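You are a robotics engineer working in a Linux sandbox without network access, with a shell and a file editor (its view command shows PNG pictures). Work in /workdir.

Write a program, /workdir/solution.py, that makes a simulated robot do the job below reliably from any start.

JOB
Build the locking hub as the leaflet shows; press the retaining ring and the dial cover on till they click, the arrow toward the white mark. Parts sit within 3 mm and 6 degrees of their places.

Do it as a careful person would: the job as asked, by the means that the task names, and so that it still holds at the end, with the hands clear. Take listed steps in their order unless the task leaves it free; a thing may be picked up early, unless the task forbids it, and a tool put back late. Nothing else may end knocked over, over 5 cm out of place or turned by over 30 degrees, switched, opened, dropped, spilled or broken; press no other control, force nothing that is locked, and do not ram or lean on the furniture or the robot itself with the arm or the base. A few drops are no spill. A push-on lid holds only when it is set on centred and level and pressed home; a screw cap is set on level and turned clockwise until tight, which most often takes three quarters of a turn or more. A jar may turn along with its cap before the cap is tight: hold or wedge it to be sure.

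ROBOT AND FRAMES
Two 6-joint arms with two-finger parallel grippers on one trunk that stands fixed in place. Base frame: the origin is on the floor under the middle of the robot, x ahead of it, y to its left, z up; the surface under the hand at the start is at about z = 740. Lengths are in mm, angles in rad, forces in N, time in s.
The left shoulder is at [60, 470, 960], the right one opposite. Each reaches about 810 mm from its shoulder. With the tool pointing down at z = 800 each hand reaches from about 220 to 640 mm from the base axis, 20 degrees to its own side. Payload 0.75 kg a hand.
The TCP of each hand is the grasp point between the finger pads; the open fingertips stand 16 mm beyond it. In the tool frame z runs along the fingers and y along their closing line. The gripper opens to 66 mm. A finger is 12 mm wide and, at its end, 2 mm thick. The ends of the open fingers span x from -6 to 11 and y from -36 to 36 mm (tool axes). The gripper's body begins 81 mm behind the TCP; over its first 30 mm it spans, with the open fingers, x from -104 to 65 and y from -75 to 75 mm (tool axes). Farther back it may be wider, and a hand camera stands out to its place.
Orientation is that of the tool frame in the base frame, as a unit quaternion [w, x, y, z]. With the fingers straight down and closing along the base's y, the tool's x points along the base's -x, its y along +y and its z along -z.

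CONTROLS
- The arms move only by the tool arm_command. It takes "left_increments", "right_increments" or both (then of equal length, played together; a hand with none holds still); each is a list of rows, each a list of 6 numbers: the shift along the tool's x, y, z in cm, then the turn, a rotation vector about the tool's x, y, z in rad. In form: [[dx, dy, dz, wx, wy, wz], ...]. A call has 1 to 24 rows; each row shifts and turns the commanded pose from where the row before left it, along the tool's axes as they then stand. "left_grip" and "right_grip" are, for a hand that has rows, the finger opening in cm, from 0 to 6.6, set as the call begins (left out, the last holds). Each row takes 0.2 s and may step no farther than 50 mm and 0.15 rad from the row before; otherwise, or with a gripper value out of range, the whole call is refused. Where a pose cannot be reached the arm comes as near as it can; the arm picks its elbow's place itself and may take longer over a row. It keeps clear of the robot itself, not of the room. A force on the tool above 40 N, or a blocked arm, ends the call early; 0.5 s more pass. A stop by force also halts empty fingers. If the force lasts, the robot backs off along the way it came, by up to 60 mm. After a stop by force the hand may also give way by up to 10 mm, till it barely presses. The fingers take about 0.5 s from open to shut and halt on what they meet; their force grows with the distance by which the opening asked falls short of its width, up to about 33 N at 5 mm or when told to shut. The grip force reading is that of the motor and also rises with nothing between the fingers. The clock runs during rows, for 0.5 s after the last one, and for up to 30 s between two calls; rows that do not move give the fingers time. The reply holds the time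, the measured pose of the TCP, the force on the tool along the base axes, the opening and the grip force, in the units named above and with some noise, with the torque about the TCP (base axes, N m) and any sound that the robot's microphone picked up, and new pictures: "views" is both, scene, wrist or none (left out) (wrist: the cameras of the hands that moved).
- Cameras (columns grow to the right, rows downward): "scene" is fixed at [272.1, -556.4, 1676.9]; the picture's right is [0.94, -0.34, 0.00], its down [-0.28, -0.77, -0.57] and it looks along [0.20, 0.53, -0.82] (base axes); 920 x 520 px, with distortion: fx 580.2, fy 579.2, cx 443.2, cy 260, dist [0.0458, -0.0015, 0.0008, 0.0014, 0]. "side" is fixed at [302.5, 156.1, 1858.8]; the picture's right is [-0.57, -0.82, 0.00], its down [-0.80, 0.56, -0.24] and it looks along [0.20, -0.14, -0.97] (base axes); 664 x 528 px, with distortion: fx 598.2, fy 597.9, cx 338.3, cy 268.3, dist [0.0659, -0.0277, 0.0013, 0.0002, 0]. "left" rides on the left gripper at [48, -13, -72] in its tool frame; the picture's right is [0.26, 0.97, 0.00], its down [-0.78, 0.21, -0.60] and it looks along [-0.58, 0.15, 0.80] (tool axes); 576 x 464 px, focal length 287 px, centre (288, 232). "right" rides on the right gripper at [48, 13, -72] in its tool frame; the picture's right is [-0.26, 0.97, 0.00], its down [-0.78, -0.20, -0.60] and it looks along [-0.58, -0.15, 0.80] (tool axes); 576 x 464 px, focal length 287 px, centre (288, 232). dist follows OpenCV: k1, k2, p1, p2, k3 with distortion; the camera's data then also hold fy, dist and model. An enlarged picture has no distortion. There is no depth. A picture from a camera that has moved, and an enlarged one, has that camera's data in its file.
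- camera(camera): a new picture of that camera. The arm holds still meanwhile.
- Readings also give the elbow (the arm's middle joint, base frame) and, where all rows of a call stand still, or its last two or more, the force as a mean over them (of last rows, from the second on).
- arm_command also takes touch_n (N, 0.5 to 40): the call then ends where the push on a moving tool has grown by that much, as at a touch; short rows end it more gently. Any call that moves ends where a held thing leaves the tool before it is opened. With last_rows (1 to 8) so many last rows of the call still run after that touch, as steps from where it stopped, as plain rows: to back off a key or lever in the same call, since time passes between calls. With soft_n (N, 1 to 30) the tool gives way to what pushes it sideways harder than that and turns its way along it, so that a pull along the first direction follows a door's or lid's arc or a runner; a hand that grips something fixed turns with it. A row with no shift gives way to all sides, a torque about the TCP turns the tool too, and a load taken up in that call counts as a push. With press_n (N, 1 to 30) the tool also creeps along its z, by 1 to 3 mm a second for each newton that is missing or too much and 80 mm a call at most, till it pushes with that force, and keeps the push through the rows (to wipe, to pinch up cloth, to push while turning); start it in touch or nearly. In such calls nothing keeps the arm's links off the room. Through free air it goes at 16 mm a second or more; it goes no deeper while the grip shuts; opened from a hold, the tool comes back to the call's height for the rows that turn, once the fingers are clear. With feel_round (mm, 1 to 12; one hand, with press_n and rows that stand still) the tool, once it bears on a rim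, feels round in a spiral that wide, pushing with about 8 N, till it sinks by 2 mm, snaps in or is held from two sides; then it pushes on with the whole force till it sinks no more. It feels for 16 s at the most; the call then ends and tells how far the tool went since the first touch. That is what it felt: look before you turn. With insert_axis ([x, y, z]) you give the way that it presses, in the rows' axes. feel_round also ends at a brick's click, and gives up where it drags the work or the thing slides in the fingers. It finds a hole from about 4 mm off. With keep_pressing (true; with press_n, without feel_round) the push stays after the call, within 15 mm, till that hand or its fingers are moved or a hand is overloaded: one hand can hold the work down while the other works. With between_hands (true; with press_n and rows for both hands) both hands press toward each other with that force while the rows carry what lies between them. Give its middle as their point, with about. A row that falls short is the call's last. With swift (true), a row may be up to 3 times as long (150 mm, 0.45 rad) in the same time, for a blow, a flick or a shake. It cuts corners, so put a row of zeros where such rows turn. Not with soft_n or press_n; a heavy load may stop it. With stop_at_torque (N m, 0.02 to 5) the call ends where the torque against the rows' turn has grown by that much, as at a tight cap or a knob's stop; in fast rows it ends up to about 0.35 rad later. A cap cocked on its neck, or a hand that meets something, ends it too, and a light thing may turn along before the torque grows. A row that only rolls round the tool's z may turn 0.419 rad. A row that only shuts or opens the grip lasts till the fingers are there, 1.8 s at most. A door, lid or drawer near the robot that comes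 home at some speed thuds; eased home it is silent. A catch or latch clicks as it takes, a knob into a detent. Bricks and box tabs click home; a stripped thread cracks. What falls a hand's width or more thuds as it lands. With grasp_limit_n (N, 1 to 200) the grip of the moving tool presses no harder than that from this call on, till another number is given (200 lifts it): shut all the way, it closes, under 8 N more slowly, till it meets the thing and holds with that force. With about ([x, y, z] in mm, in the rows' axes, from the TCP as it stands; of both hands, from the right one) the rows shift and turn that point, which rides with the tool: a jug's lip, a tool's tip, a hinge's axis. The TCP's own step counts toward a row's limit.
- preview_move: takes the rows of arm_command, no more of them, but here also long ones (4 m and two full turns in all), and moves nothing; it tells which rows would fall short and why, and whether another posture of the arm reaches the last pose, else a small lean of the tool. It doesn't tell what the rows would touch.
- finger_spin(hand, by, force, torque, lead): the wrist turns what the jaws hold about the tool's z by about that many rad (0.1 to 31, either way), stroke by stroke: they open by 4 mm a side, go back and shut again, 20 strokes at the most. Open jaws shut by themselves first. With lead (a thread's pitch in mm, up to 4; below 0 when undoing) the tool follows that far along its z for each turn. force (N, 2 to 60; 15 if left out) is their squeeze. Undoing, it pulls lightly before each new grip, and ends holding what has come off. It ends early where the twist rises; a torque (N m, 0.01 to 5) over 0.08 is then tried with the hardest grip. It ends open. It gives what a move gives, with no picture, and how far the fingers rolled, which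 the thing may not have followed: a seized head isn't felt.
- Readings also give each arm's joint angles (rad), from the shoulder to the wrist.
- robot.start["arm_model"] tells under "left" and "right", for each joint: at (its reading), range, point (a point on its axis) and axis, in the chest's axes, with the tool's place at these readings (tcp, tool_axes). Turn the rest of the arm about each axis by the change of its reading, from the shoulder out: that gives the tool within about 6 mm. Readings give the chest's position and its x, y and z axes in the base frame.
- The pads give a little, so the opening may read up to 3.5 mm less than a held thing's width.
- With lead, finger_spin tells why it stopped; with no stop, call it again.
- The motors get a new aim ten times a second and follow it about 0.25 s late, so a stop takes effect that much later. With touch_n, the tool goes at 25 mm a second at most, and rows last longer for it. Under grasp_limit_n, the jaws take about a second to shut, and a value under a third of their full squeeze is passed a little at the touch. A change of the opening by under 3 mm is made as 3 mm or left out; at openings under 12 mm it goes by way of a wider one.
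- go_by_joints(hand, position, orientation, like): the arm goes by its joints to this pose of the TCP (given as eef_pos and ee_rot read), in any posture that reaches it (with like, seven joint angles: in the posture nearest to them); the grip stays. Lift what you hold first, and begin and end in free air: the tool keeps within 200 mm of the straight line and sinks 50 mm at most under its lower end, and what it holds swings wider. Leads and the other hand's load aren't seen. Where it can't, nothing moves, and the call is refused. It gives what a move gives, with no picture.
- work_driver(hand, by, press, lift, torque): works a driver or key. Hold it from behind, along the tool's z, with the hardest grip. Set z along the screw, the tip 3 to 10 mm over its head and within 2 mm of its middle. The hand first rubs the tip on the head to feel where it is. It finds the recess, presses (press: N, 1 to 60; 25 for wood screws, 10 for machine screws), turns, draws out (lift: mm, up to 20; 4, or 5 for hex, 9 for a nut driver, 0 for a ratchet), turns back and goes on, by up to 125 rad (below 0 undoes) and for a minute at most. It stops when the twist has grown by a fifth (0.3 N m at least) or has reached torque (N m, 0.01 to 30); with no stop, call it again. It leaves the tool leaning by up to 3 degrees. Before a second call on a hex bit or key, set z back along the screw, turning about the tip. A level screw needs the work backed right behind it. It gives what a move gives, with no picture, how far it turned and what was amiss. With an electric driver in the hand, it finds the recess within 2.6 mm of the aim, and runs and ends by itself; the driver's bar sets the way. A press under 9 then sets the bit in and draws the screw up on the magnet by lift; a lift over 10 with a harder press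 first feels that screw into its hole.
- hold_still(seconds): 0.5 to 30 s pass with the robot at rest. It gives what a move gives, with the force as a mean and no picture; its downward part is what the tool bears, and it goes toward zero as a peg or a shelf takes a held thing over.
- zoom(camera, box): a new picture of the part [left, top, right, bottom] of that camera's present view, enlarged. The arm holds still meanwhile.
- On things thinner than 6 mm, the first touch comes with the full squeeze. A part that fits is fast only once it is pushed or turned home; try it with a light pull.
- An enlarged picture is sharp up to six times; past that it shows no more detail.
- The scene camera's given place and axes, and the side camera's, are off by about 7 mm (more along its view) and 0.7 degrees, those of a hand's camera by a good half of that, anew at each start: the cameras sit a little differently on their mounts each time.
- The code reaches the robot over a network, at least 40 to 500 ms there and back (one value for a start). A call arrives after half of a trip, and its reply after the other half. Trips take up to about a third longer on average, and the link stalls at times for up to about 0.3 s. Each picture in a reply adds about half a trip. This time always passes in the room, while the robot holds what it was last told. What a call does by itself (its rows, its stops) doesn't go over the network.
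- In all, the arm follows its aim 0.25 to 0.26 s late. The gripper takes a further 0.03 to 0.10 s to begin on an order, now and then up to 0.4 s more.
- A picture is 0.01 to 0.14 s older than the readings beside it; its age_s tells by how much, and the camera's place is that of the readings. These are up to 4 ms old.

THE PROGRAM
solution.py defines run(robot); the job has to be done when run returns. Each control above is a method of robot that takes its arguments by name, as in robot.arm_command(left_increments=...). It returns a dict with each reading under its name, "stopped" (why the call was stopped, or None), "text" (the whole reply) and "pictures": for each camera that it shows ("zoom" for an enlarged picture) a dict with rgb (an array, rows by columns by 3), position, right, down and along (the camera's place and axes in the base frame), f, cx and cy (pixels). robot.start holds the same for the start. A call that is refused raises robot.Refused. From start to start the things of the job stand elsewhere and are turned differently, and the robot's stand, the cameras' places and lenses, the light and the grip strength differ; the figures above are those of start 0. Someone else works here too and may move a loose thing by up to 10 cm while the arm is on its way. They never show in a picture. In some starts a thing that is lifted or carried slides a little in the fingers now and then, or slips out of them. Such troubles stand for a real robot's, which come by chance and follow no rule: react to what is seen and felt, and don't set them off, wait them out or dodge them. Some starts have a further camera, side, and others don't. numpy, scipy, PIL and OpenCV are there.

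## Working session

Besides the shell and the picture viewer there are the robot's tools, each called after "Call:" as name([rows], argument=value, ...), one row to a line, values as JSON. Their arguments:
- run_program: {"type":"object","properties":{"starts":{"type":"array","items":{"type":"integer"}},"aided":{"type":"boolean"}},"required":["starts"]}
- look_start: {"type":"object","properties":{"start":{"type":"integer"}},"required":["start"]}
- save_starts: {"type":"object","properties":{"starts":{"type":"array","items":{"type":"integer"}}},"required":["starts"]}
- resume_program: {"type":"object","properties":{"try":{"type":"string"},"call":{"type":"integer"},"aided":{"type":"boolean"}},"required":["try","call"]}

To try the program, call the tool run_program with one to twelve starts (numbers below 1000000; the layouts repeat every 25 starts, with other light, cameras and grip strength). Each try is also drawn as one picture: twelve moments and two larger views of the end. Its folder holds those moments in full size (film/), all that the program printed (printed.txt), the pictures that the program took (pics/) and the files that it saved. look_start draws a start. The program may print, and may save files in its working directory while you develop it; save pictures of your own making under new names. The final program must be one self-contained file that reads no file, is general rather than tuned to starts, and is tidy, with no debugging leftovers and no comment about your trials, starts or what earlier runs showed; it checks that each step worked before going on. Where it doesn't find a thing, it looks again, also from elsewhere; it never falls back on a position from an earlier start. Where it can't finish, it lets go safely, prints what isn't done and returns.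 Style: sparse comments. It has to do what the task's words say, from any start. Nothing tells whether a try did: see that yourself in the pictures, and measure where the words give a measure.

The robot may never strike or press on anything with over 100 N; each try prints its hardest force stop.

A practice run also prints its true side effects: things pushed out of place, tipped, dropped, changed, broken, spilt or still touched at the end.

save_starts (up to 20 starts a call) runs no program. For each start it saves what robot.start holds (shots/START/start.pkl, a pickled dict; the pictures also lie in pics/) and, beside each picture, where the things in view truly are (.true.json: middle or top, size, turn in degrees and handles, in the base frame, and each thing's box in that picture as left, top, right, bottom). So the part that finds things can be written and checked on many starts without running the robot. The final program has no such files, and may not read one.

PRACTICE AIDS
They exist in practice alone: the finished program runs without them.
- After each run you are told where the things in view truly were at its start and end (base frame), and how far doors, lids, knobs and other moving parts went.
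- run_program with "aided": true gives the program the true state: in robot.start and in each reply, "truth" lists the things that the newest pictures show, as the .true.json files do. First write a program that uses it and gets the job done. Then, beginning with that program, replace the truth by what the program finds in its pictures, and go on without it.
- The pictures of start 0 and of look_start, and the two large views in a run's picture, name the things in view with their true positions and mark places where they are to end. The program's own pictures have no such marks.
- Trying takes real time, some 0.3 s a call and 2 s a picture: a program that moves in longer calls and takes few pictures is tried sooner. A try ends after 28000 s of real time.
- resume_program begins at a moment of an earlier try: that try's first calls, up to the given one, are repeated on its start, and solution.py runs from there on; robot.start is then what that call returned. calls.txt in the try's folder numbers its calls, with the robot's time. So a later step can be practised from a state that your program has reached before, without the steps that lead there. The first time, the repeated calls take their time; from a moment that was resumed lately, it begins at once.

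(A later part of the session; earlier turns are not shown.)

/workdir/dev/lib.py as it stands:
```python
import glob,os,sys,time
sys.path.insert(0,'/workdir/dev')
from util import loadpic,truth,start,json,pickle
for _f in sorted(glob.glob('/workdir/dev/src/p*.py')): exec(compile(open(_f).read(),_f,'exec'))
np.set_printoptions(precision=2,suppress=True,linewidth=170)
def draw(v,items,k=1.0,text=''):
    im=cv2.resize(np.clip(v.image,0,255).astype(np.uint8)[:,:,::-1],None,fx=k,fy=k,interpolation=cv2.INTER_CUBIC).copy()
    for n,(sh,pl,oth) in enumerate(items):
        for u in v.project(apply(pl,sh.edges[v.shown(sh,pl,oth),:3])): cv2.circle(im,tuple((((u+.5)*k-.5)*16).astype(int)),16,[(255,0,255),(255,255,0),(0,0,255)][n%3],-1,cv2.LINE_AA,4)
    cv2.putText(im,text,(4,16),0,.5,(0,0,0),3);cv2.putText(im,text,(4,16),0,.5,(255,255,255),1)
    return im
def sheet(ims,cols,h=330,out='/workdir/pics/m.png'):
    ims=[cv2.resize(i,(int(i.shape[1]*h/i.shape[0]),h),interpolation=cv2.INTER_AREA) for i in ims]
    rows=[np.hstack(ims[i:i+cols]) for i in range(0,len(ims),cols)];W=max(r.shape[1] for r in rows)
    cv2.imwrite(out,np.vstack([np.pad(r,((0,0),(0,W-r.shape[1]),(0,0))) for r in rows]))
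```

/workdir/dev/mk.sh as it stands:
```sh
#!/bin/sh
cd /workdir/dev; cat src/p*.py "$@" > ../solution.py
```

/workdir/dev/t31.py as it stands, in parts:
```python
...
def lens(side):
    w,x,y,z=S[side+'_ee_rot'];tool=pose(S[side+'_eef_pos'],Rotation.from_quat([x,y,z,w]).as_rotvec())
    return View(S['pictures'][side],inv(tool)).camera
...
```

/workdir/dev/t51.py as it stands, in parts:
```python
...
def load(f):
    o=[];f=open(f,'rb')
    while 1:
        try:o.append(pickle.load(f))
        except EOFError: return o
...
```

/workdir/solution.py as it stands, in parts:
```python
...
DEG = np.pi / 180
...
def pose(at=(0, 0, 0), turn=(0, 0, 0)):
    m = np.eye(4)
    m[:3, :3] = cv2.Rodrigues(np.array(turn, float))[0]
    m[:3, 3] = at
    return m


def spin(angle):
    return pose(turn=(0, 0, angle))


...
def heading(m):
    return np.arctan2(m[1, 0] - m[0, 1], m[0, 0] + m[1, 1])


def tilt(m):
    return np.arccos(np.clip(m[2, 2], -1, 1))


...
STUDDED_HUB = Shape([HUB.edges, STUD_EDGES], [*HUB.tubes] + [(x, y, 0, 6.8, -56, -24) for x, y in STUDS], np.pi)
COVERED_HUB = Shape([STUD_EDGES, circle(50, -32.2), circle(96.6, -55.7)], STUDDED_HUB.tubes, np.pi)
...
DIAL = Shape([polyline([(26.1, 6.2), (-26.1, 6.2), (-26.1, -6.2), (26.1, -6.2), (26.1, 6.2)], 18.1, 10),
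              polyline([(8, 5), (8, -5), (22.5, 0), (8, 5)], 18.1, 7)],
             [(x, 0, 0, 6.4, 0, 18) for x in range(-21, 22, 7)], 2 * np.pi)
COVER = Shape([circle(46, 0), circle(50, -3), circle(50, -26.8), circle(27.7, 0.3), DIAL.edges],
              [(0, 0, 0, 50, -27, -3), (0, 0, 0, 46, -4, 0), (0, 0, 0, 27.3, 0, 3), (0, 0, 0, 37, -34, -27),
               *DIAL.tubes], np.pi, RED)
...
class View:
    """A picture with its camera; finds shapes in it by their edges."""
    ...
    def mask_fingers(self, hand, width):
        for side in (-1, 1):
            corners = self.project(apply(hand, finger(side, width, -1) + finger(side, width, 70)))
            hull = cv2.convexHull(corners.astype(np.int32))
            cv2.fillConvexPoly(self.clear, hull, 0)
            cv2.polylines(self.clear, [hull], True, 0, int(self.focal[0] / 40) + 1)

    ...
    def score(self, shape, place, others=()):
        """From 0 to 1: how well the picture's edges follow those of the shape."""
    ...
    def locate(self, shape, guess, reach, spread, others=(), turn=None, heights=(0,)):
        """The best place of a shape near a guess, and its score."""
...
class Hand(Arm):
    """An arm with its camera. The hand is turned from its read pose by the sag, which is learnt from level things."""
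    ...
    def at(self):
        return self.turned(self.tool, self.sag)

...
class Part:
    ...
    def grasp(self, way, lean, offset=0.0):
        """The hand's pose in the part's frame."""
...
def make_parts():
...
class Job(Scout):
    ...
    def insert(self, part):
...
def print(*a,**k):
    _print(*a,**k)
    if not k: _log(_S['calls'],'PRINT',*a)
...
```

```bash
cd /workdir/dev && ./mk.sh; sed -n 140,374p src/p2.py; cat ../runs/085_start1071/pics/484_zoom.json; tail -32 ../runs/086_start1071/log.txt | cut -c1-220
```

```text
    def sample(self, image, pixels):
        pixels = pixels.astype(np.float32)
        return cv2.remap(image, pixels.reshape(len(pixels), -1, 2), None, cv2.INTER_LINEAR,
                         borderMode=cv2.BORDER_REPLICATE).reshape(pixels.shape[:-1] + image.shape[2:])

    def open_at(self, pixels):
        size = np.array(self.clear.shape[::-1])
        inside = ((pixels > 2) & (pixels < size - 3)).all(-1)
        u, v = np.moveaxis(np.clip(pixels, 0, size - 1).astype(int), -1, 0)
        return inside & (self.clear[v, u] > 0)

    def box(self, points):
        """A box for an enlarged picture that holds the points."""
        size = np.array(self.clear.shape[::-1])
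        pixels = np.clip(self.project(np.asarray(points)), 0, size)
        half = size / 2 * np.clip((np.ptp(pixels, axis=0) / size).max(), 0.17, 1)
        middle = np.clip((pixels.max(0) + pixels.min(0)) / 2, half, size - half)
        return [int(x) for x in (*(middle - half), *(middle + half))]

    def mask_fingers(self, hand, width):
        for side in (-1, 1):
            corners = self.project(apply(hand, finger(side, width, -1) + finger(side, width, 70)))
            hull = cv2.convexHull(corners.astype(np.int32))
            cv2.fillConvexPoly(self.clear, hull, 0)
            cv2.polylines(self.clear, [hull], True, 0, int(self.focal[0] / 40) + 1)

    def shown(self, shape, place, others=()):
        """The edges of a shape that are in sight."""
        points = apply(place, shape.edges[:, :3])
        seen = self.open_at(self.project(points)) & ~shape.hides(place, points, self.eye, -0.25)
        for other, at in others:
            seen &= ~other.hides(at, points, self.eye, 0.8)
        return seen

    def trace(self, edges, place):
        """Where edges lie in the picture, their normals there, and how wide their chamfers show along these."""
        points, tangents = edges[:, :3], edges[:, 3:6]
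        outward = np.cross(tangents, UP)
        pixels = self.project(apply(place, points))
        along = self.project(apply(place, points + 0.1 * tangents)) - pixels
        normals = along[:, ::-1] * [1, -1] / (norm(along, axis=1, keepdims=True) + 1e-9)
        foot = self.project(apply(place, points + edges[:, 6:] * (outward - UP))) - pixels
        facing = ((apply(inv(place), self.eye) - points) * (outward + UP)).sum(1) > 0
        return pixels, normals, (foot * normals).sum(1) * facing

    def scale(self, place):
        return self.focal[0] / norm(place[:3, 3] - self.eye)

    def at_height(self, place, height):
        """The level place at a height on the same line of sight."""
        ray = place[:3, 3] - self.eye
        return pose(ray * (height - place[2, 3]) / ray[2]) @ level(place)

    def blurred(self, sigma):
        octaves = round(3 * np.log2(max(sigma, 0.7) / 0.7)) / 3
        if octaves not in self.cache:
            self.cache[octaves] = cv2.GaussianBlur(self.image, (0, 0), 0.7 * 2 ** octaves)
        return self.cache[octaves]

    def likeness(self, shape, colours):
        return np.exp(-(((chroma(colours) - self.table - shape.tint[0]) / shape.tint[1]) ** 2).sum(-1) / 2)

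    def colours(self, place, points):
        """The colours at those points that are in the picture."""
        pixels = self.project(apply(place, points))
        return self.sample(self.blurred(0.7), pixels)[self.open_at(pixels)]

    def has_colour(self, shape, place):
        likeness = self.likeness(shape, self.colours(place, circle(shape.tubes[0, 2:4].mean(), 0)[:, :3]))
        return likeness.sum() > 0.12 * len(likeness)

    def is_board(self, colours):
        red, blue = np.moveaxis(chroma(colours) - self.table, -1, 0)
        return (red < -0.3) & (blue > 0.5) & (colours[..., 2] > 30)

    def bare_share(self, shape, place):
        """How much of what lies close round a shape is table or parts board."""
        points = np.vstack([circle(shape.radius + gap, -shape.height)[:, :3] for gap in (6, 13)])
        colours = self.colours(place, points[~shape.hides(place, apply(place, points), self.eye, 2)])
        return ((abs(chroma(colours) - self.table).max(-1) < 0.16) | self.is_board(colours)).sum() / (len(colours) + 1)

    def score(self, shape, place, others=()):
        """From 0 to 1: how well the picture's edges follow those of the shape."""
        edges = shape.edges[self.shown(shape, place, others)]
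        if len(edges) < min(0.15 * len(shape.edges), 30):
            return 0.0
        pixels, normals, band = self.trace(edges, place)
        pixels = np.stack([pixels, pixels + band[:, None] * normals], 1)
        step = max(1.0, 0.35 * self.scale(place))
        image = self.blurred(step * 0.8)
        across, along = (((self.sample(image, pixels + step * d) - self.sample(image, pixels - step * d)) ** 2).sum(2)
                         for d in (normals[:, None], normals[:, None, ::-1] * [1, -1]))
        merit = (across - along) / (across + along + 12 ** 2)
        return merit[np.arange(len(edges)), (across + along).argmax(1)].sum() / (len(edges) + 8)

    def nearest_edges(self, pixels, normals, band, reach):
        """Along each normal, where the clearest edge near the expected one is, and how clear it is."""
        offsets = band[:, None] / 2 + (reach + abs(band[:, None]) / 2) * np.linspace(-1, 1, 41)
        line = pixels[:, None] + offsets[..., None] * normals[:, None]
        sigma = max(reach / 7, 0.7)
        slope = norm(np.gradient(self.sample(self.blurred(sigma), line), axis=1), axis=2)
        slope *= self.open_at(line) * sigma / (offsets[:, 1:2] - offsets[:, :1])
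        beyond = np.maximum(abs(offsets - band[:, None] / 2) - abs(band[:, None]) / 2, 0)
        crest = np.pad((slope[:, 1:-1] >= slope[:, 2:]) & (slope[:, 1:-1] > slope[:, :-2]), ((0, 0), (1, 1)))
        best = np.arange(len(line)), (crest * slope * np.exp(-(beyond / reach) ** 2)).argmax(1)
        return line[best], np.minimum((crest * slope)[best] / 6, 1)

    def refine(self, shape, place, spread, ranges, others=()):
        """Draws a shape onto the nearest edges. spread: how far place (x, y, z), tilt (x, y) and turn may be off."""
        prior, spread = place, np.array(spread, float)
        for reach in ranges:
            edges = shape.edges[self.shown(shape, place, others)]
            if len(edges) < 12:
                break
            scale = self.scale(place)
            reach = max(reach * scale, 1.5)
            pixels, normals, band = self.trace(edges, place)
            targets, weight = self.nearest_edges(pixels, normals, band, reach)
            soft = max(reach / 6, 0.12 * scale, 0.3)

            def misfit(m):
                return ((targets - self.project(apply(m, edges[:, :3]))) * normals).sum(1) / soft

            for _ in range(3):
                r = misfit(place)
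                jacobian = np.array([(misfit(stepped(place, d)) - r) / 1e-3 for d in np.eye(6) * 1e-3]).T * spread
                r = off_bevel(r, band / soft, max(reach / 3, 1.5) / soft)
                w = weight / (1 + (r / 2) ** 2) / 6
                off = np.r_[place[:3, 3] - prior[:3, 3], rotvec(place @ inv(prior))] / np.maximum(spread, 1e-9)
                step = np.linalg.solve(jacobian.T * w @ jacobian + np.eye(6), jacobian.T * w @ r + off * (spread > 0))
                place = stepped(place, -step * spread)
        return place

    def locate(self, shape, guess, reach, spread, others=(), turn=None, heights=(0,)):
        """The best place of a shape near a guess, and its score."""
        best = 0.0, guess
        spread = (*spread[:3], spread[3], spread[3], 0.1 * (shape.period > 0))
        for cell in np.unique(np.maximum((0.7, 1.5), max(0.8 / self.scale(guess), reach / 70))):
            for height in heights:
                for place in self.search(shape, raised(guess, height), reach, cell, others, turn):
                    place = self.refine(shape, place, spread, (3.5 * cell, 2.5 * cell, 1.7 * cell), others)
                    if self.score(shape, place, others) > max(best[0] - 0.25, 0.15):
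                        place = self.refine(shape, place, spread, (1.5, 1, 0.7, 0.5, 0.4), others)
                        best = max(best, (self.score(shape, place, others), place), key=lambda found: found[0])
                if best[0] > 0.7:
                    return best
        return best

    def plan(self, centre, reach, cell):
        """The picture as seen from above on the level plane through a centre, and where it is known."""
        x, y = (np.arange(-int(r / cell), int(r / cell) + 1) * cell for r in reach)
        pixels = self.project(centre + np.stack(np.broadcast_arrays(x[:, None], y, 0), -1))
        image = self.blurred(0.4 * cell * self.scale(pose(centre)))
        return self.sample(image, pixels), self.open_at(pixels)

    def scan(self, shape, centre, reach, cell=1.5):
        """Places in a wide level field that have the round outline and the colour of a shape, the likeliest first."""
        image, known = self.plan(centre, np.add(reach, shape.radius), cell)
        span = np.arange(-int(shape.radius / cell) - 2, int(shape.radius / cell) + 3) * cell
        z = span[:, None] + 1j * span
        walls = shape.tubes[0, 2:4]
        outline = sum(np.exp(-((abs(z) - radius) / cell) ** 2) for radius in walls if radius)
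        face = np.exp(-((abs(z) - walls.mean()) / cell) ** 2)
        outline = outline / outline.sum() * np.exp(2j * np.angle(z))
        field = direction_field(image, known)
        fit = cv2.filter2D(field[..., 0], -1, outline.real) + cv2.filter2D(field[..., 1], -1, outline.imag)
        fit *= cv2.filter2D(cv2.dilate(self.likeness(shape, image) * known, np.ones((3, 3))), -1, face / face.sum())
        middle = (np.array(fit.shape) - 1) / 2
        return [(fit[peak], pose(centre + (*(cell * (peak - middle)), 0)))
                for peak in peaks(fit, 12, 21) if fit[peak] > 0.04]

    def search(self, shape, place, reach, cell, others=(), turn=None):
        """The likeliest places of a shape within reach of a guess, shifted level and turned."""
        count = int(reach / cell)
        rim = int((shape.radius + 1.5 * shape.height) / cell) + 2
        image, known = self.plan(place[:3, 3], [(count + rim + 0.5) * cell] * 2, cell)
        field = direction_field(image, known)
        step = 2 * cell / shape.radius
        turn = shape.period / 2 if turn is None else min(turn, shape.period / 2)
        best, angles = np.full((2 * count + 1,) * 2, -1.0), np.zeros((2 * count + 1,) * 2)
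        for angle in np.arange(-int(turn / step), int(turn / step) + 1) * step:
            m = place @ spin(angle)
            edges = shape.edges[self.shown(shape, m, others)]
            a, b = (apply(m, edges[:, :3] + ahead * edges[:, 3:6]) - self.eye for ahead in (0, 0.1))
            a, b = ((v * (place[2, 3] - self.eye[2]) / v[:, 2:] + self.eye - place[:3, 3])[:, :2] for v in (a, b))
            total = np.zeros(best.shape, np.float32)
            cells = np.clip(np.round(a / cell).astype(int) + rim, 0, 2 * rim)
            for (i, j), twice in zip(cells, 2 * np.arctan2(*(b - a).T[::-1])):
                window = field[i:i + 2 * count + 1, j:j + 2 * count + 1]
                total -= window @ np.float32([np.cos(twice), np.sin(twice)])
            total /= len(edges) + 8
            angles[total > best], best = angle, np.maximum(best, total)
        return [pose(((i - count) * cell, (j - count) * cell, 0)) @ place @ spin(angles[i, j])
                for i, j in peaks(best, 3, 5)]


def chroma(colours):
    logs = np.log(colours + 8)
    return logs[..., ::2] - logs[..., 1:2]


def table_colour(picture):
    image, known = View(picture).plan(np.array([500, -100, TABLE]), (220, 480), 5)
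    return chroma(np.median(image[known & (image[..., 0] > 1.1 * image[..., 2]) & (image[..., 0] > 50)], axis=0))


def off_bevel(offset, band, blur):
    """Offsets from the nearer edge of a chamfer, or from its middle where the two blur into one."""
    nearer = np.where(abs(offset - band) < abs(offset), offset - band, offset)
    return np.where(abs(band) > blur, nearer, offset - band / 2)


def stepped(place, step):
    m = pose(turn=step[3:]) @ place
    m[:3, 3] = place[:3, 3] + step[:3]
    return m


def slants(place, angle):
    """A place, and the same leaning each way."""
    return [place] + [stepped(place, (0, 0, 0, x, y, 0)) for x, y in around(angle, 6)]


def direction_field(image, known):
    """Per cell, the doubled angle of the colour gradient as a vector that is long at clear edges."""
    gx, gy = cv2.Sobel(image, -1, 0, 1) / 4, cv2.Sobel(image, -1, 1, 0) / 4
    xx, yy, xy = (gx * gx).sum(2), (gy * gy).sum(2), (gx * gy).sum(2)
    known = cv2.erode(known.astype(np.uint8), np.ones((3, 3)))
    return cv2.GaussianBlur(np.dstack([xx - yy, 2 * xy]) * (known / (xx + yy + 20 ** 2))[..., None], (0, 0), 0.8)


def peaks(values, keep, apart):
    i, j = np.nonzero(values >= cv2.dilate(values, np.ones((apart, apart))))
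    return [(i[k], j[k]) for k in np.argsort(-values[i, j])[:keep]]

{"position": [484.9, -144.7, 937.9], "right": [0.25, 0.961, 0.1185], "down": [0.4347, -0.2208, 0.8731], "along": [0.8652, -0.1668, -0.4729], "f": 296.3, "cx": 297.6, "cy": 239.8, "age_s": 0.052}      T dial cover [688.0, -450.0, 889.0] -64.0 6
      T dial cover [596.0, -204.0, 892.0] -87.0 5
      T dial cover [561.0, -153.0, 890.0] -90.0 1
      T dial cover [562.0, -153.0, 890.0] -90.0 1
   v157 COVER r4 0.74 [ 562.1 -159.4  893.8] d [ 0.4  0.  -0.1] tilt [-0.1  1.3] yaw -179.4 0.1s
   v158 COVERED_HUB r12 0.00 [ 560.8 -156.6  824.8] d [0. 0. 0.] tilt [0. 0.] yaw 179.0 0.2s
  426 watch (1) [-1.3  2.8 69. ] tilt [ 0.1 -1.3] yaw 1.6
      T dial cover [560.0, -151.0, 876.0] -92.0 1
  428 descend True 0.0,-1.0,5 0.0,-0.5,0
      T dial cover [560.0, -151.0, 871.0] -92.0 1
   v159 COVER r4 0.71 [ 560.4 -157.3  874.6] d [-0.3  0.1 -0.4] tilt [0.5 0.6] yaw 177.4 0.1s
   v160 COVERED_HUB r12 0.55 [ 560.5 -157.2  824.5] d [-0.4 -0.6 -0.3] tilt [-0.6 -0.3] yaw 179.2 0.2s
  429 watch (1) [ 0.4  0.7 49.8] tilt [-0.5 -0.6] yaw -1.6
  437 descend True -0.2,-0.4,20 -1.2,0.8,17 -1.2,0.6,14 -0.4,0.2,11 0.0,-0.1,9 0.1,0.0,6 0.2,0.5,3 -0.2,0.6,0 -0.2,0.2,-0
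      T dial cover [560.0, -150.0, 850.0] -92.0 1
   v161 COVER r4 0.70 [ 560.5 -156.7  854.1] d [-0.1  0.1  0.1] tilt [0.3 0.7] yaw 177.4 0.1s
   v162 COVERED_HUB r12 0.59 [ 560.6 -157.3  824.8] d [-0.2 -0.7  0. ] tilt [-0.2 -0.2] yaw 179.0 0.2s
  438 watch (1) [ 0.4  0.1 29.2] tilt [-0.3 -0.7] yaw -1.6
      T dial cover [560.0, -150.0, 849.0] -92.0 1
  439 press (1) 10 F [ 1.75  2.24 16.68] at [ 559.5 -156.   878. ] None
  440 press (1) 15 F [-3.92 -2.39 15.22] at [ 559.5 -156.   877.9] None
  441 !! heard: snap
      T dial cover [560.0, -150.0, 848.0] -92.0 0
  441 press (1) 20 F [ 3.79  2.49 18.86] at [ 559.3 -156.3  877.2] None
  442 press (1) 8 F [-5.57 -4.55  6.01] at [ 559.4 -156.1  877.2] None
  443 grip (1) 20 -> 19.6
  446 grip (1) 66 -> 65.9
   v163 COVERED_HUB r12 0.66 [ 560.2 -151.2  828.4] d [-0.6  5.5  3.5] tilt [-0.3 -0.8] yaw 179.9 0.3s
   v164 COVER r8 0.74 [ 559.6 -152.7  855.5] d [-0.2 -0.2  0.3] tilt [0.4 0.1] yaw 177.7 0.1s
  447 see_seat (3) [0.2 0.2 0.3] tilt [-0.4 -0.1] yaw -2.1
447 withdraw
447 recover
```

```bash
cd /workdir/dev && cat > t56.py <<'E'
import pickle,sys,json,numpy as np
sys.path.insert(0,'..')
from solution import *
from PIL import Image
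np.set_printoptions(precision=2,suppress=True,linewidth=170)
D='../runs/085_start1071/pics/'
def V(n):
    d=json.load(open(D+n+'_zoom.json')); d['rgb']=np.array(Image.open(D+n+'_zoom.png').convert('RGB')); return View(d)
def P(m): return '%s tilt %s yaw %.1f'%(m[:3,3].round(1),(m[:2,2]/DEG).round(1),heading(m)/DEG)
hub=pose((560,-155,825),(0,0,np.pi))
for n in ('484','509','515','525','532'):
    v=V(n); print(n,'cam',v.eye, 'right heading',np.arctan2(v.camera[1,0],v.camera[0,0])/DEG)
    if n=='484':
        s,m=v.locate(STUDDED_HUB,hub,12,(5,5,5,.03),turn=0.05); print('  hub',round(s,2),P(m))
    else:
        for z in (893,875,855):
            s,c=v.locate(COVER,pose((560,-155,z),(0,0,np.pi)),15,(5,5,5,.1),turn=0.5); print('  cover',round(s,2),P(c))
        s,m=v.locate(COVERED_HUB,hub,12,(5,5,5,.03),[(COVER,c)],turn=0.05); print('  hub',round(s,2),P(m))
E
python3 t56.py
```

```text
484 cam [ 484.9 -144.7  937.9] right heading 75.41641021212784
  hub 0.69 [ 555.7 -155.6  830. ] tilt [ 2.2 -1.1] yaw 179.0
509 cam [ 480.3 -142.6  967.8] right heading 75.69784371538005
  cover 0.36 [ 557.1 -157.5  896.8] tilt [2.5 0.6] yaw 179.3
  cover 0.16 [ 568.9 -157.   875.4] tilt [-0.   0.9] yaw -157.6
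  cover 0.0 [ 560. -155.  855.] tilt [0. 0.] yaw 180.0
  hub 0.25 [ 558.7 -157.2  824.8] tilt [ 2.3 -0.8] yaw 177.9
515 cam [ 488.1 -120.7  946.3] right heading 60.84768654759089
  cover 0.0 [ 560. -155.  893.] tilt [0. 0.] yaw 180.0
  cover 0.67 [ 558.8 -155.2  881.2] tilt [ 1.3 -0.8] yaw 163.9
  cover 0.0 [ 560. -155.  855.] tilt [0. 0.] yaw 180.0
  hub 0.53 [ 549.3 -154.1  829.3] tilt [ 0.4 -0.6] yaw -178.1
525 cam [ 486.3 -121.3  924.1] right heading 60.953325730719556
  cover 0.0 [ 560. -155.  893.] tilt [0. 0.] yaw 180.0
  cover 0.0 [ 560. -155.  875.] tilt [0. 0.] yaw 180.0
  cover 0.67 [ 556.1 -156.3  858.6] tilt [ 2.7 -0.3] yaw 164.2
  hub 0.72 [ 554.5 -156.7  829.2] tilt [ 2.4 -1.6] yaw 179.2
532 cam [ 479.3 -197.   987. ] right heading 107.35923411140324
  cover 0.0 [ 560. -155.  893.] tilt [0. 0.] yaw 180.0
  cover 0.33 [ 549.5 -160.7  875.8] tilt [0.8 4.3] yaw 163.2
  cover 0.71 [ 557.1 -152.4  860.8] tilt [ 2.2 -1.6] yaw 163.0
  hub 0.36 [ 557.6 -152.9  825. ] tilt [ 0.3 -1.5] yaw -178.5
```

```bash
cd /workdir/dev && cat > t57.py <<'E'
import pickle,sys,json,numpy as np
sys.path.insert(0,'..')
from solution import *
from PIL import Image
np.set_printoptions(precision=2,suppress=True,linewidth=170)
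D='../runs/085_start1071/pics/'
def V(n):
    d=json.load(open(D+n+'_zoom.json')); d['rgb']=np.array(Image.open(D+n+'_zoom.png').convert('RGB')); return View(d)
def P(m): return '%s tilt %s yaw %.1f'%(m[:3,3].round(1),(m[:2,2]/DEG).round(1),heading(m)/DEG)
import glob
st=pickle.load(open(sorted(glob.glob('../runs/086_start1071/state_*'))[0],'rb'))
class R: pass
r=R(); r.start=st['start']; h=Hand(r,'right'); mount=st['hands']['right']['mount']; print(mount)
out=[]
grip=None
for n in ('506','509','515','525'):
    v=V(n); at=v.camera@inv(h.lens.camera)@pose(-mount); v.mask_fingers(at,12)
    if grip is None:
        g=at@inv(make_parts()[-1].grasp(np.pi,np.pi-tilt(at)))
        s,c=v.locate(COVER,g,15,(5,5,5,.1),turn=0.5); print(n,s,P(c)); grip=inv(at)@c; continue
    s,c=v.locate(COVER,at@grip,4,(2,2,2,.05),turn=0.06); print(n,round(s,2),P(c),'from',P(at@grip))
    for a in (-20,-15,-10,10,15,20):
        s,m=v.locate(COVER,c@spin(a*DEG),4,(2,2,2,.05),turn=0.06); print('   off',a,round(s,2),P(m),'dial',round(v.score(DIAL,m),2),round(v.score(DIAL,c),2))
    for angle in (0, -0.2, 0.2, -0.4, 0.4):
        pivoted = at @ pose((0, 0, 12), (0, angle, 0)) @ pose((0, 0, -12)) @ grip
        s,m = v.locate(COVER, pivoted, 10, (4, 4, 4, 0.1), turn=0.3); print('   piv',angle,round(s,2),P(m))
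E
python3 t57.py
```

```text
[-0.15  0.97  5.64]
506 0.73072064 [380.9 100.6 808.6] tilt [ 2.1 -0.6] yaw -115.2
509 0.68 [ 555.7 -156.1  900.3] tilt [ 2.9 -1.6] yaw -165.9 from [ 556.1 -156.1  905.2] tilt [ 2.8 -1.9] yaw -164.0
   off -20 0.75 [ 555.7 -156.1  900.3] tilt [ 2.9 -1.6] yaw 178.8 dial 0.46 0.11
   off -15 0.75 [ 555.7 -156.1  900.3] tilt [ 2.9 -1.6] yaw 178.7 dial 0.46 0.11
   off -10 0.75 [ 555.7 -156.1  900.3] tilt [ 2.9 -1.6] yaw 178.7 dial 0.46 0.11
   off 10 0.68 [ 555.7 -156.1  900.3] tilt [ 3.  -1.7] yaw -166.0 dial 0.11 0.11
   off 15 0.67 [ 555.8 -156.1  900.3] tilt [ 3.  -1.6] yaw -146.1 dial -0.04 0.11
   off 20 0.67 [ 555.7 -156.1  900.3] tilt [ 3.  -1.6] yaw -146.0 dial -0.04 0.11
   piv 0 0.68 [ 555.7 -156.1  900.3] tilt [ 2.9 -1.6] yaw -166.0
   piv -0.2 0.36 [ 555.4 -155.9  905.4] tilt [-3.4 -2.3] yaw 175.9
   piv 0.2 0.24 [ 547.3 -157.2  906. ] tilt [13.8 -2.8] yaw -159.3
   piv -0.4 0.19 [ 564.7 -155.7  903.1] tilt [-16.7  -2. ] yaw -174.8
   piv 0.4 0.2 [ 543.  -148.5  904.5] tilt [25.4 -2.8] yaw -141.7
515 0.68 [ 558.8 -155.1  881.3] tilt [ 1.2 -0.7] yaw -178.5 from [ 559.  -155.2  886.2] tilt [ 0.9 -0.9] yaw -179.1
   off -20 0.73 [ 558.8 -155.2  881.2] tilt [ 1.2 -0.8] yaw 163.8 dial 0.49 0.1
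   off -15 0.73 [ 558.8 -155.2  881.2] tilt [ 1.2 -0.8] yaw 163.7 dial 0.49 0.1
   off -10 0.74 [ 558.8 -155.2  881.2] tilt [ 1.2 -0.8] yaw 163.8 dial 0.5 0.1
   off 10 0.68 [ 558.8 -155.1  881.2] tilt [ 1.2 -0.7] yaw -164.4 dial 0.05 0.1
   off 15 0.68 [ 558.9 -155.1  881.2] tilt [ 1.2 -0.7] yaw -164.2 dial 0.05 0.1
   off 20 0.67 [ 558.8 -155.2  881.2] tilt [ 1.2 -0.8] yaw -153.9 dial -0.04 0.1
   piv 0 0.67 [ 558.8 -155.2  881.2] tilt [ 1.2 -0.8] yaw -149.0
   piv -0.2 0.32 [ 558.6 -155.1  886.1] tilt [-4.5  2.1] yaw 163.0
   piv 0.2 0.22 [ 552.  -156.   886.5] tilt [ 8.3 -2.1] yaw -158.1
   piv -0.4 0.17 [ 556.5 -155.4  886.7] tilt [-19.   4.] yaw -164.8
   piv 0.4 0.0 [ 554.4 -153.9  888.1] tilt [22.3 -7. ] yaw -179.2
525 0.64 [ 556.1 -156.3  858.5] tilt [ 2.7 -0.4] yaw 179.0 from [ 556.6 -156.3  863.5] tilt [ 1.7 -0.2] yaw -179.0
   off -20 0.72 [ 556.1 -156.3  858.5] tilt [ 2.7 -0.4] yaw 163.8 dial 0.51 0.09
   off -15 0.72 [ 556.1 -156.3  858.5] tilt [ 2.6 -0.4] yaw 163.8 dial 0.5 0.09
   off -10 0.73 [ 556.1 -156.3  858.5] tilt [ 2.6 -0.4] yaw 163.9 dial 0.51 0.09
   off 10 0.64 [ 556.1 -156.3  858.5] tilt [ 2.6 -0.3] yaw 179.0 dial 0.1 0.09
   off 15 0.63 [ 556.1 -156.3  858.5] tilt [ 2.7 -0.3] yaw -164.8 dial 0.05 0.09
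   off 20 0.64 [ 556.1 -156.3  858.5] tilt [ 2.7 -0.3] yaw -148.4 dial -0.08 0.09
   piv 0 0.64 [ 556.1 -156.3  858.5] tilt [ 2.7 -0.4] yaw 179.0
   piv -0.2 0.4 [ 556.1 -156.2  862.3] tilt [-2.2  1.3] yaw 163.0
   piv 0.2 0.25 [ 549.6 -157.3  865.1] tilt [ 7.4 -0.4] yaw -176.9
   piv -0.4 0.19 [ 554.8 -159.2  862.2] tilt [-17.8   6.9] yaw -160.7
   piv 0.4 0.0 [ 551.9 -155.   865.4] tilt [23.  -6.3] yaw -179.2
```

```bash
cd /workdir/runs && ls */vis.pkl | wc -l; ls -d */vis.pkl | cut -c1-3 | uniq -c | tr '\n' ' '; du -sh . ; nproc; cd /workdir/dev; grep -l "vis.pkl" *.py | tr '\n' ' '; cd /workdir/runs/085_start1074/pics; ls *.png | tail -75 | tr '\n' ' '; sed -n 205,250p ../calls.txt | tr '\n' ';'
```

```text
167
      1 012       1 016       1 021       1 023       1 028       1 030       1 031       1 032       1 033       4 034       6 035       5 036       5 037       1 038       1 039       1 040       1 042       4 045       1 046       1 047       1 048       6 049      12 052       1 053      12 054      12 056       1 057       1 058       1 059       1 061       6 062       1 063       1 064       2 067       1 068      12 069      12 070      12 074       1 075      12 076       1 077       1 078       4 080       6 081       6 082       2 086 15G	.
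2
dbg.py t51.py t53.py t8.py vis.py 269_zoom.png 270_zoom.png 271_zoom.png 272_zoom.png 273_zoom.png 274_zoom.png 275_zoom.png 276_zoom.png 280_zoom.png 281_zoom.png 282_zoom.png 283_zoom.png 284_zoom.png 285_zoom.png 286_zoom.png 287_zoom.png 288_zoom.png 289_zoom.png 290_zoom.png 291_zoom.png 294_right.png 297_right.png 299_right.png 301_right.png 303_right.png 305_right.png 308_zoom.png 311_zoom.png 313_zoom.png 315_zoom.png 318_zoom.png 319_zoom.png 321_zoom.png 322_zoom.png 323_zoom.png 324_zoom.png 325_zoom.png 326_zoom.png 327_zoom.png 328_zoom.png 329_zoom.png 330_zoom.png 333_zoom.png 334_zoom.png 335_zoom.png 336_zoom.png 337_zoom.png 338_zoom.png 339_zoom.png 340_zoom.png 341_zoom.png 342_zoom.png 343_zoom.png 344_zoom.png 348_right.png 350_right.png 352_right.png 354_right.png 357_right.png 359_right.png 361_right.png 365_left.png 369_right.png 372_left.png 375_right.png 379_left.png 382_right.png 384_right.png 387_left.png 390_left.png 393_right.png 396_left.png 398_left.png 400_left.png 402_left.png 205 310.7 s arm_command;206 310.8 s zoom;207 312.1 s arm_command;208 313.1 s arm_command;209 314.2 s arm_command;210 315.2 s arm_command;211 316.2 s arm_command;212 316.4 s zoom;213 317.6 s arm_command;214 319.0 s arm_command;215 319.1 s zoom;216 322.6 s arm_command;217 323.6 s arm_command;218 325.2 s arm_command;219 327.1 s arm_command;220 328.1 s arm_command;221 328.3 s zoom;222 331.2 s arm_command;223 331.3 s zoom;224 335.4 s arm_command;225 335.5 s zoom;226 341.4 s arm_command;227 342.7 s arm_command;228 342.8 s zoom;229 343.1 s zoom;230 343.3 s zoom;231 343.5 s zoom;232 343.7 s zoom;233 343.9 s zoom;234 345.6 s zoom;235 345.8 s zoom;236 346.1 s zoom;237 346.3 s zoom;238 346.5 s zoom;239 346.7 s zoom;240 352.0 s arm_command;241 355.9 s arm_command;242 356.0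 s zoom;243 356.2 s zoom;244 356.4 s zoom;245 356.7 s zoom;246 356.9 s zoom;247 357.1 s zoom;248 359.0 s zoom;249 359.2 s zoom;250 359.4 s zoom;
```

```bash
cd /workdir/dev; cat vis.py; cd /workdir/runs/085_start1074/pics && ls *.png | tail -90 | head -16 | tr '\n' ' '; python3 - <<'E'
from PIL import Image, ImageDraw
import glob
fs=sorted(glob.glob('*.png'))
fs=[f for f in fs if 250<int(f[:3])<264]+['305_right.png','308_zoom.png','311_zoom.png','313_zoom.png','315_zoom.png']
W=Image.new('RGB',(480*4,390*3))
for i,f in enumerate(fs):
    im=Image.open(f).convert('RGB'); im.thumbnail((480,390)); ImageDraw.Draw(im).text((4,4),f,fill='yellow'); W.paste(im,(480*(i%4),390*(i//4)))
W.save('/workdir/dev/m1074.png')
E
```

```text
from lib import *
def load(run):
    L=[];f=open(glob.glob(f'/workdir/runs/{run}*/vis.pkl')[0],'rb')
    while True:
        try: L.append(pickle.load(f))
        except EOFError: return L
def view(r):
    v=View.__new__(View);v.__dict__.update(r['view']);v.image=cv2.imdecode(v.png,1).astype(np.float32);v.cache={}
    v.clear=np.unpackbits(v.clear)[:v.image.shape[0]*v.image.shape[1]].reshape(v.image.shape[:2]);return v
def oth(r): return [(globals()[a],b) for a,b in r['others']]
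def show(r,n,place=None):
    return draw(view(r),[(globals()[r['shape']],r['place'] if place is None else place,oth(r))],text='%s %s %.2f'%(n,r['shape'],r['score']))
if __name__=='__main__':
    L=load(sys.argv[1]);ids=[]
    for a in sys.argv[2:]:
        ids+=list(range(int(a.split(':')[0]),int(a.split(':')[1])+1)) if ':' in a else [int(a)]
    ids=[i for i in ids if i<len(L)]
    sheet([show(L[i],i) for i in ids],min(4,len(ids)) if len(ids)>6 else min(3,len(ids)),320 if len(ids)>6 else 440)
214_zoom.png 217_zoom.png 231_zoom.png 232_zoom.png 235_zoom.png 241_zoom.png 247_zoom.png 251_zoom.png 257_zoom.png 259_zoom.png 262_zoom.png 265_zoom.png 266_zoom.png 267_zoom.png 268_zoom.png 269_zoom.png 
```

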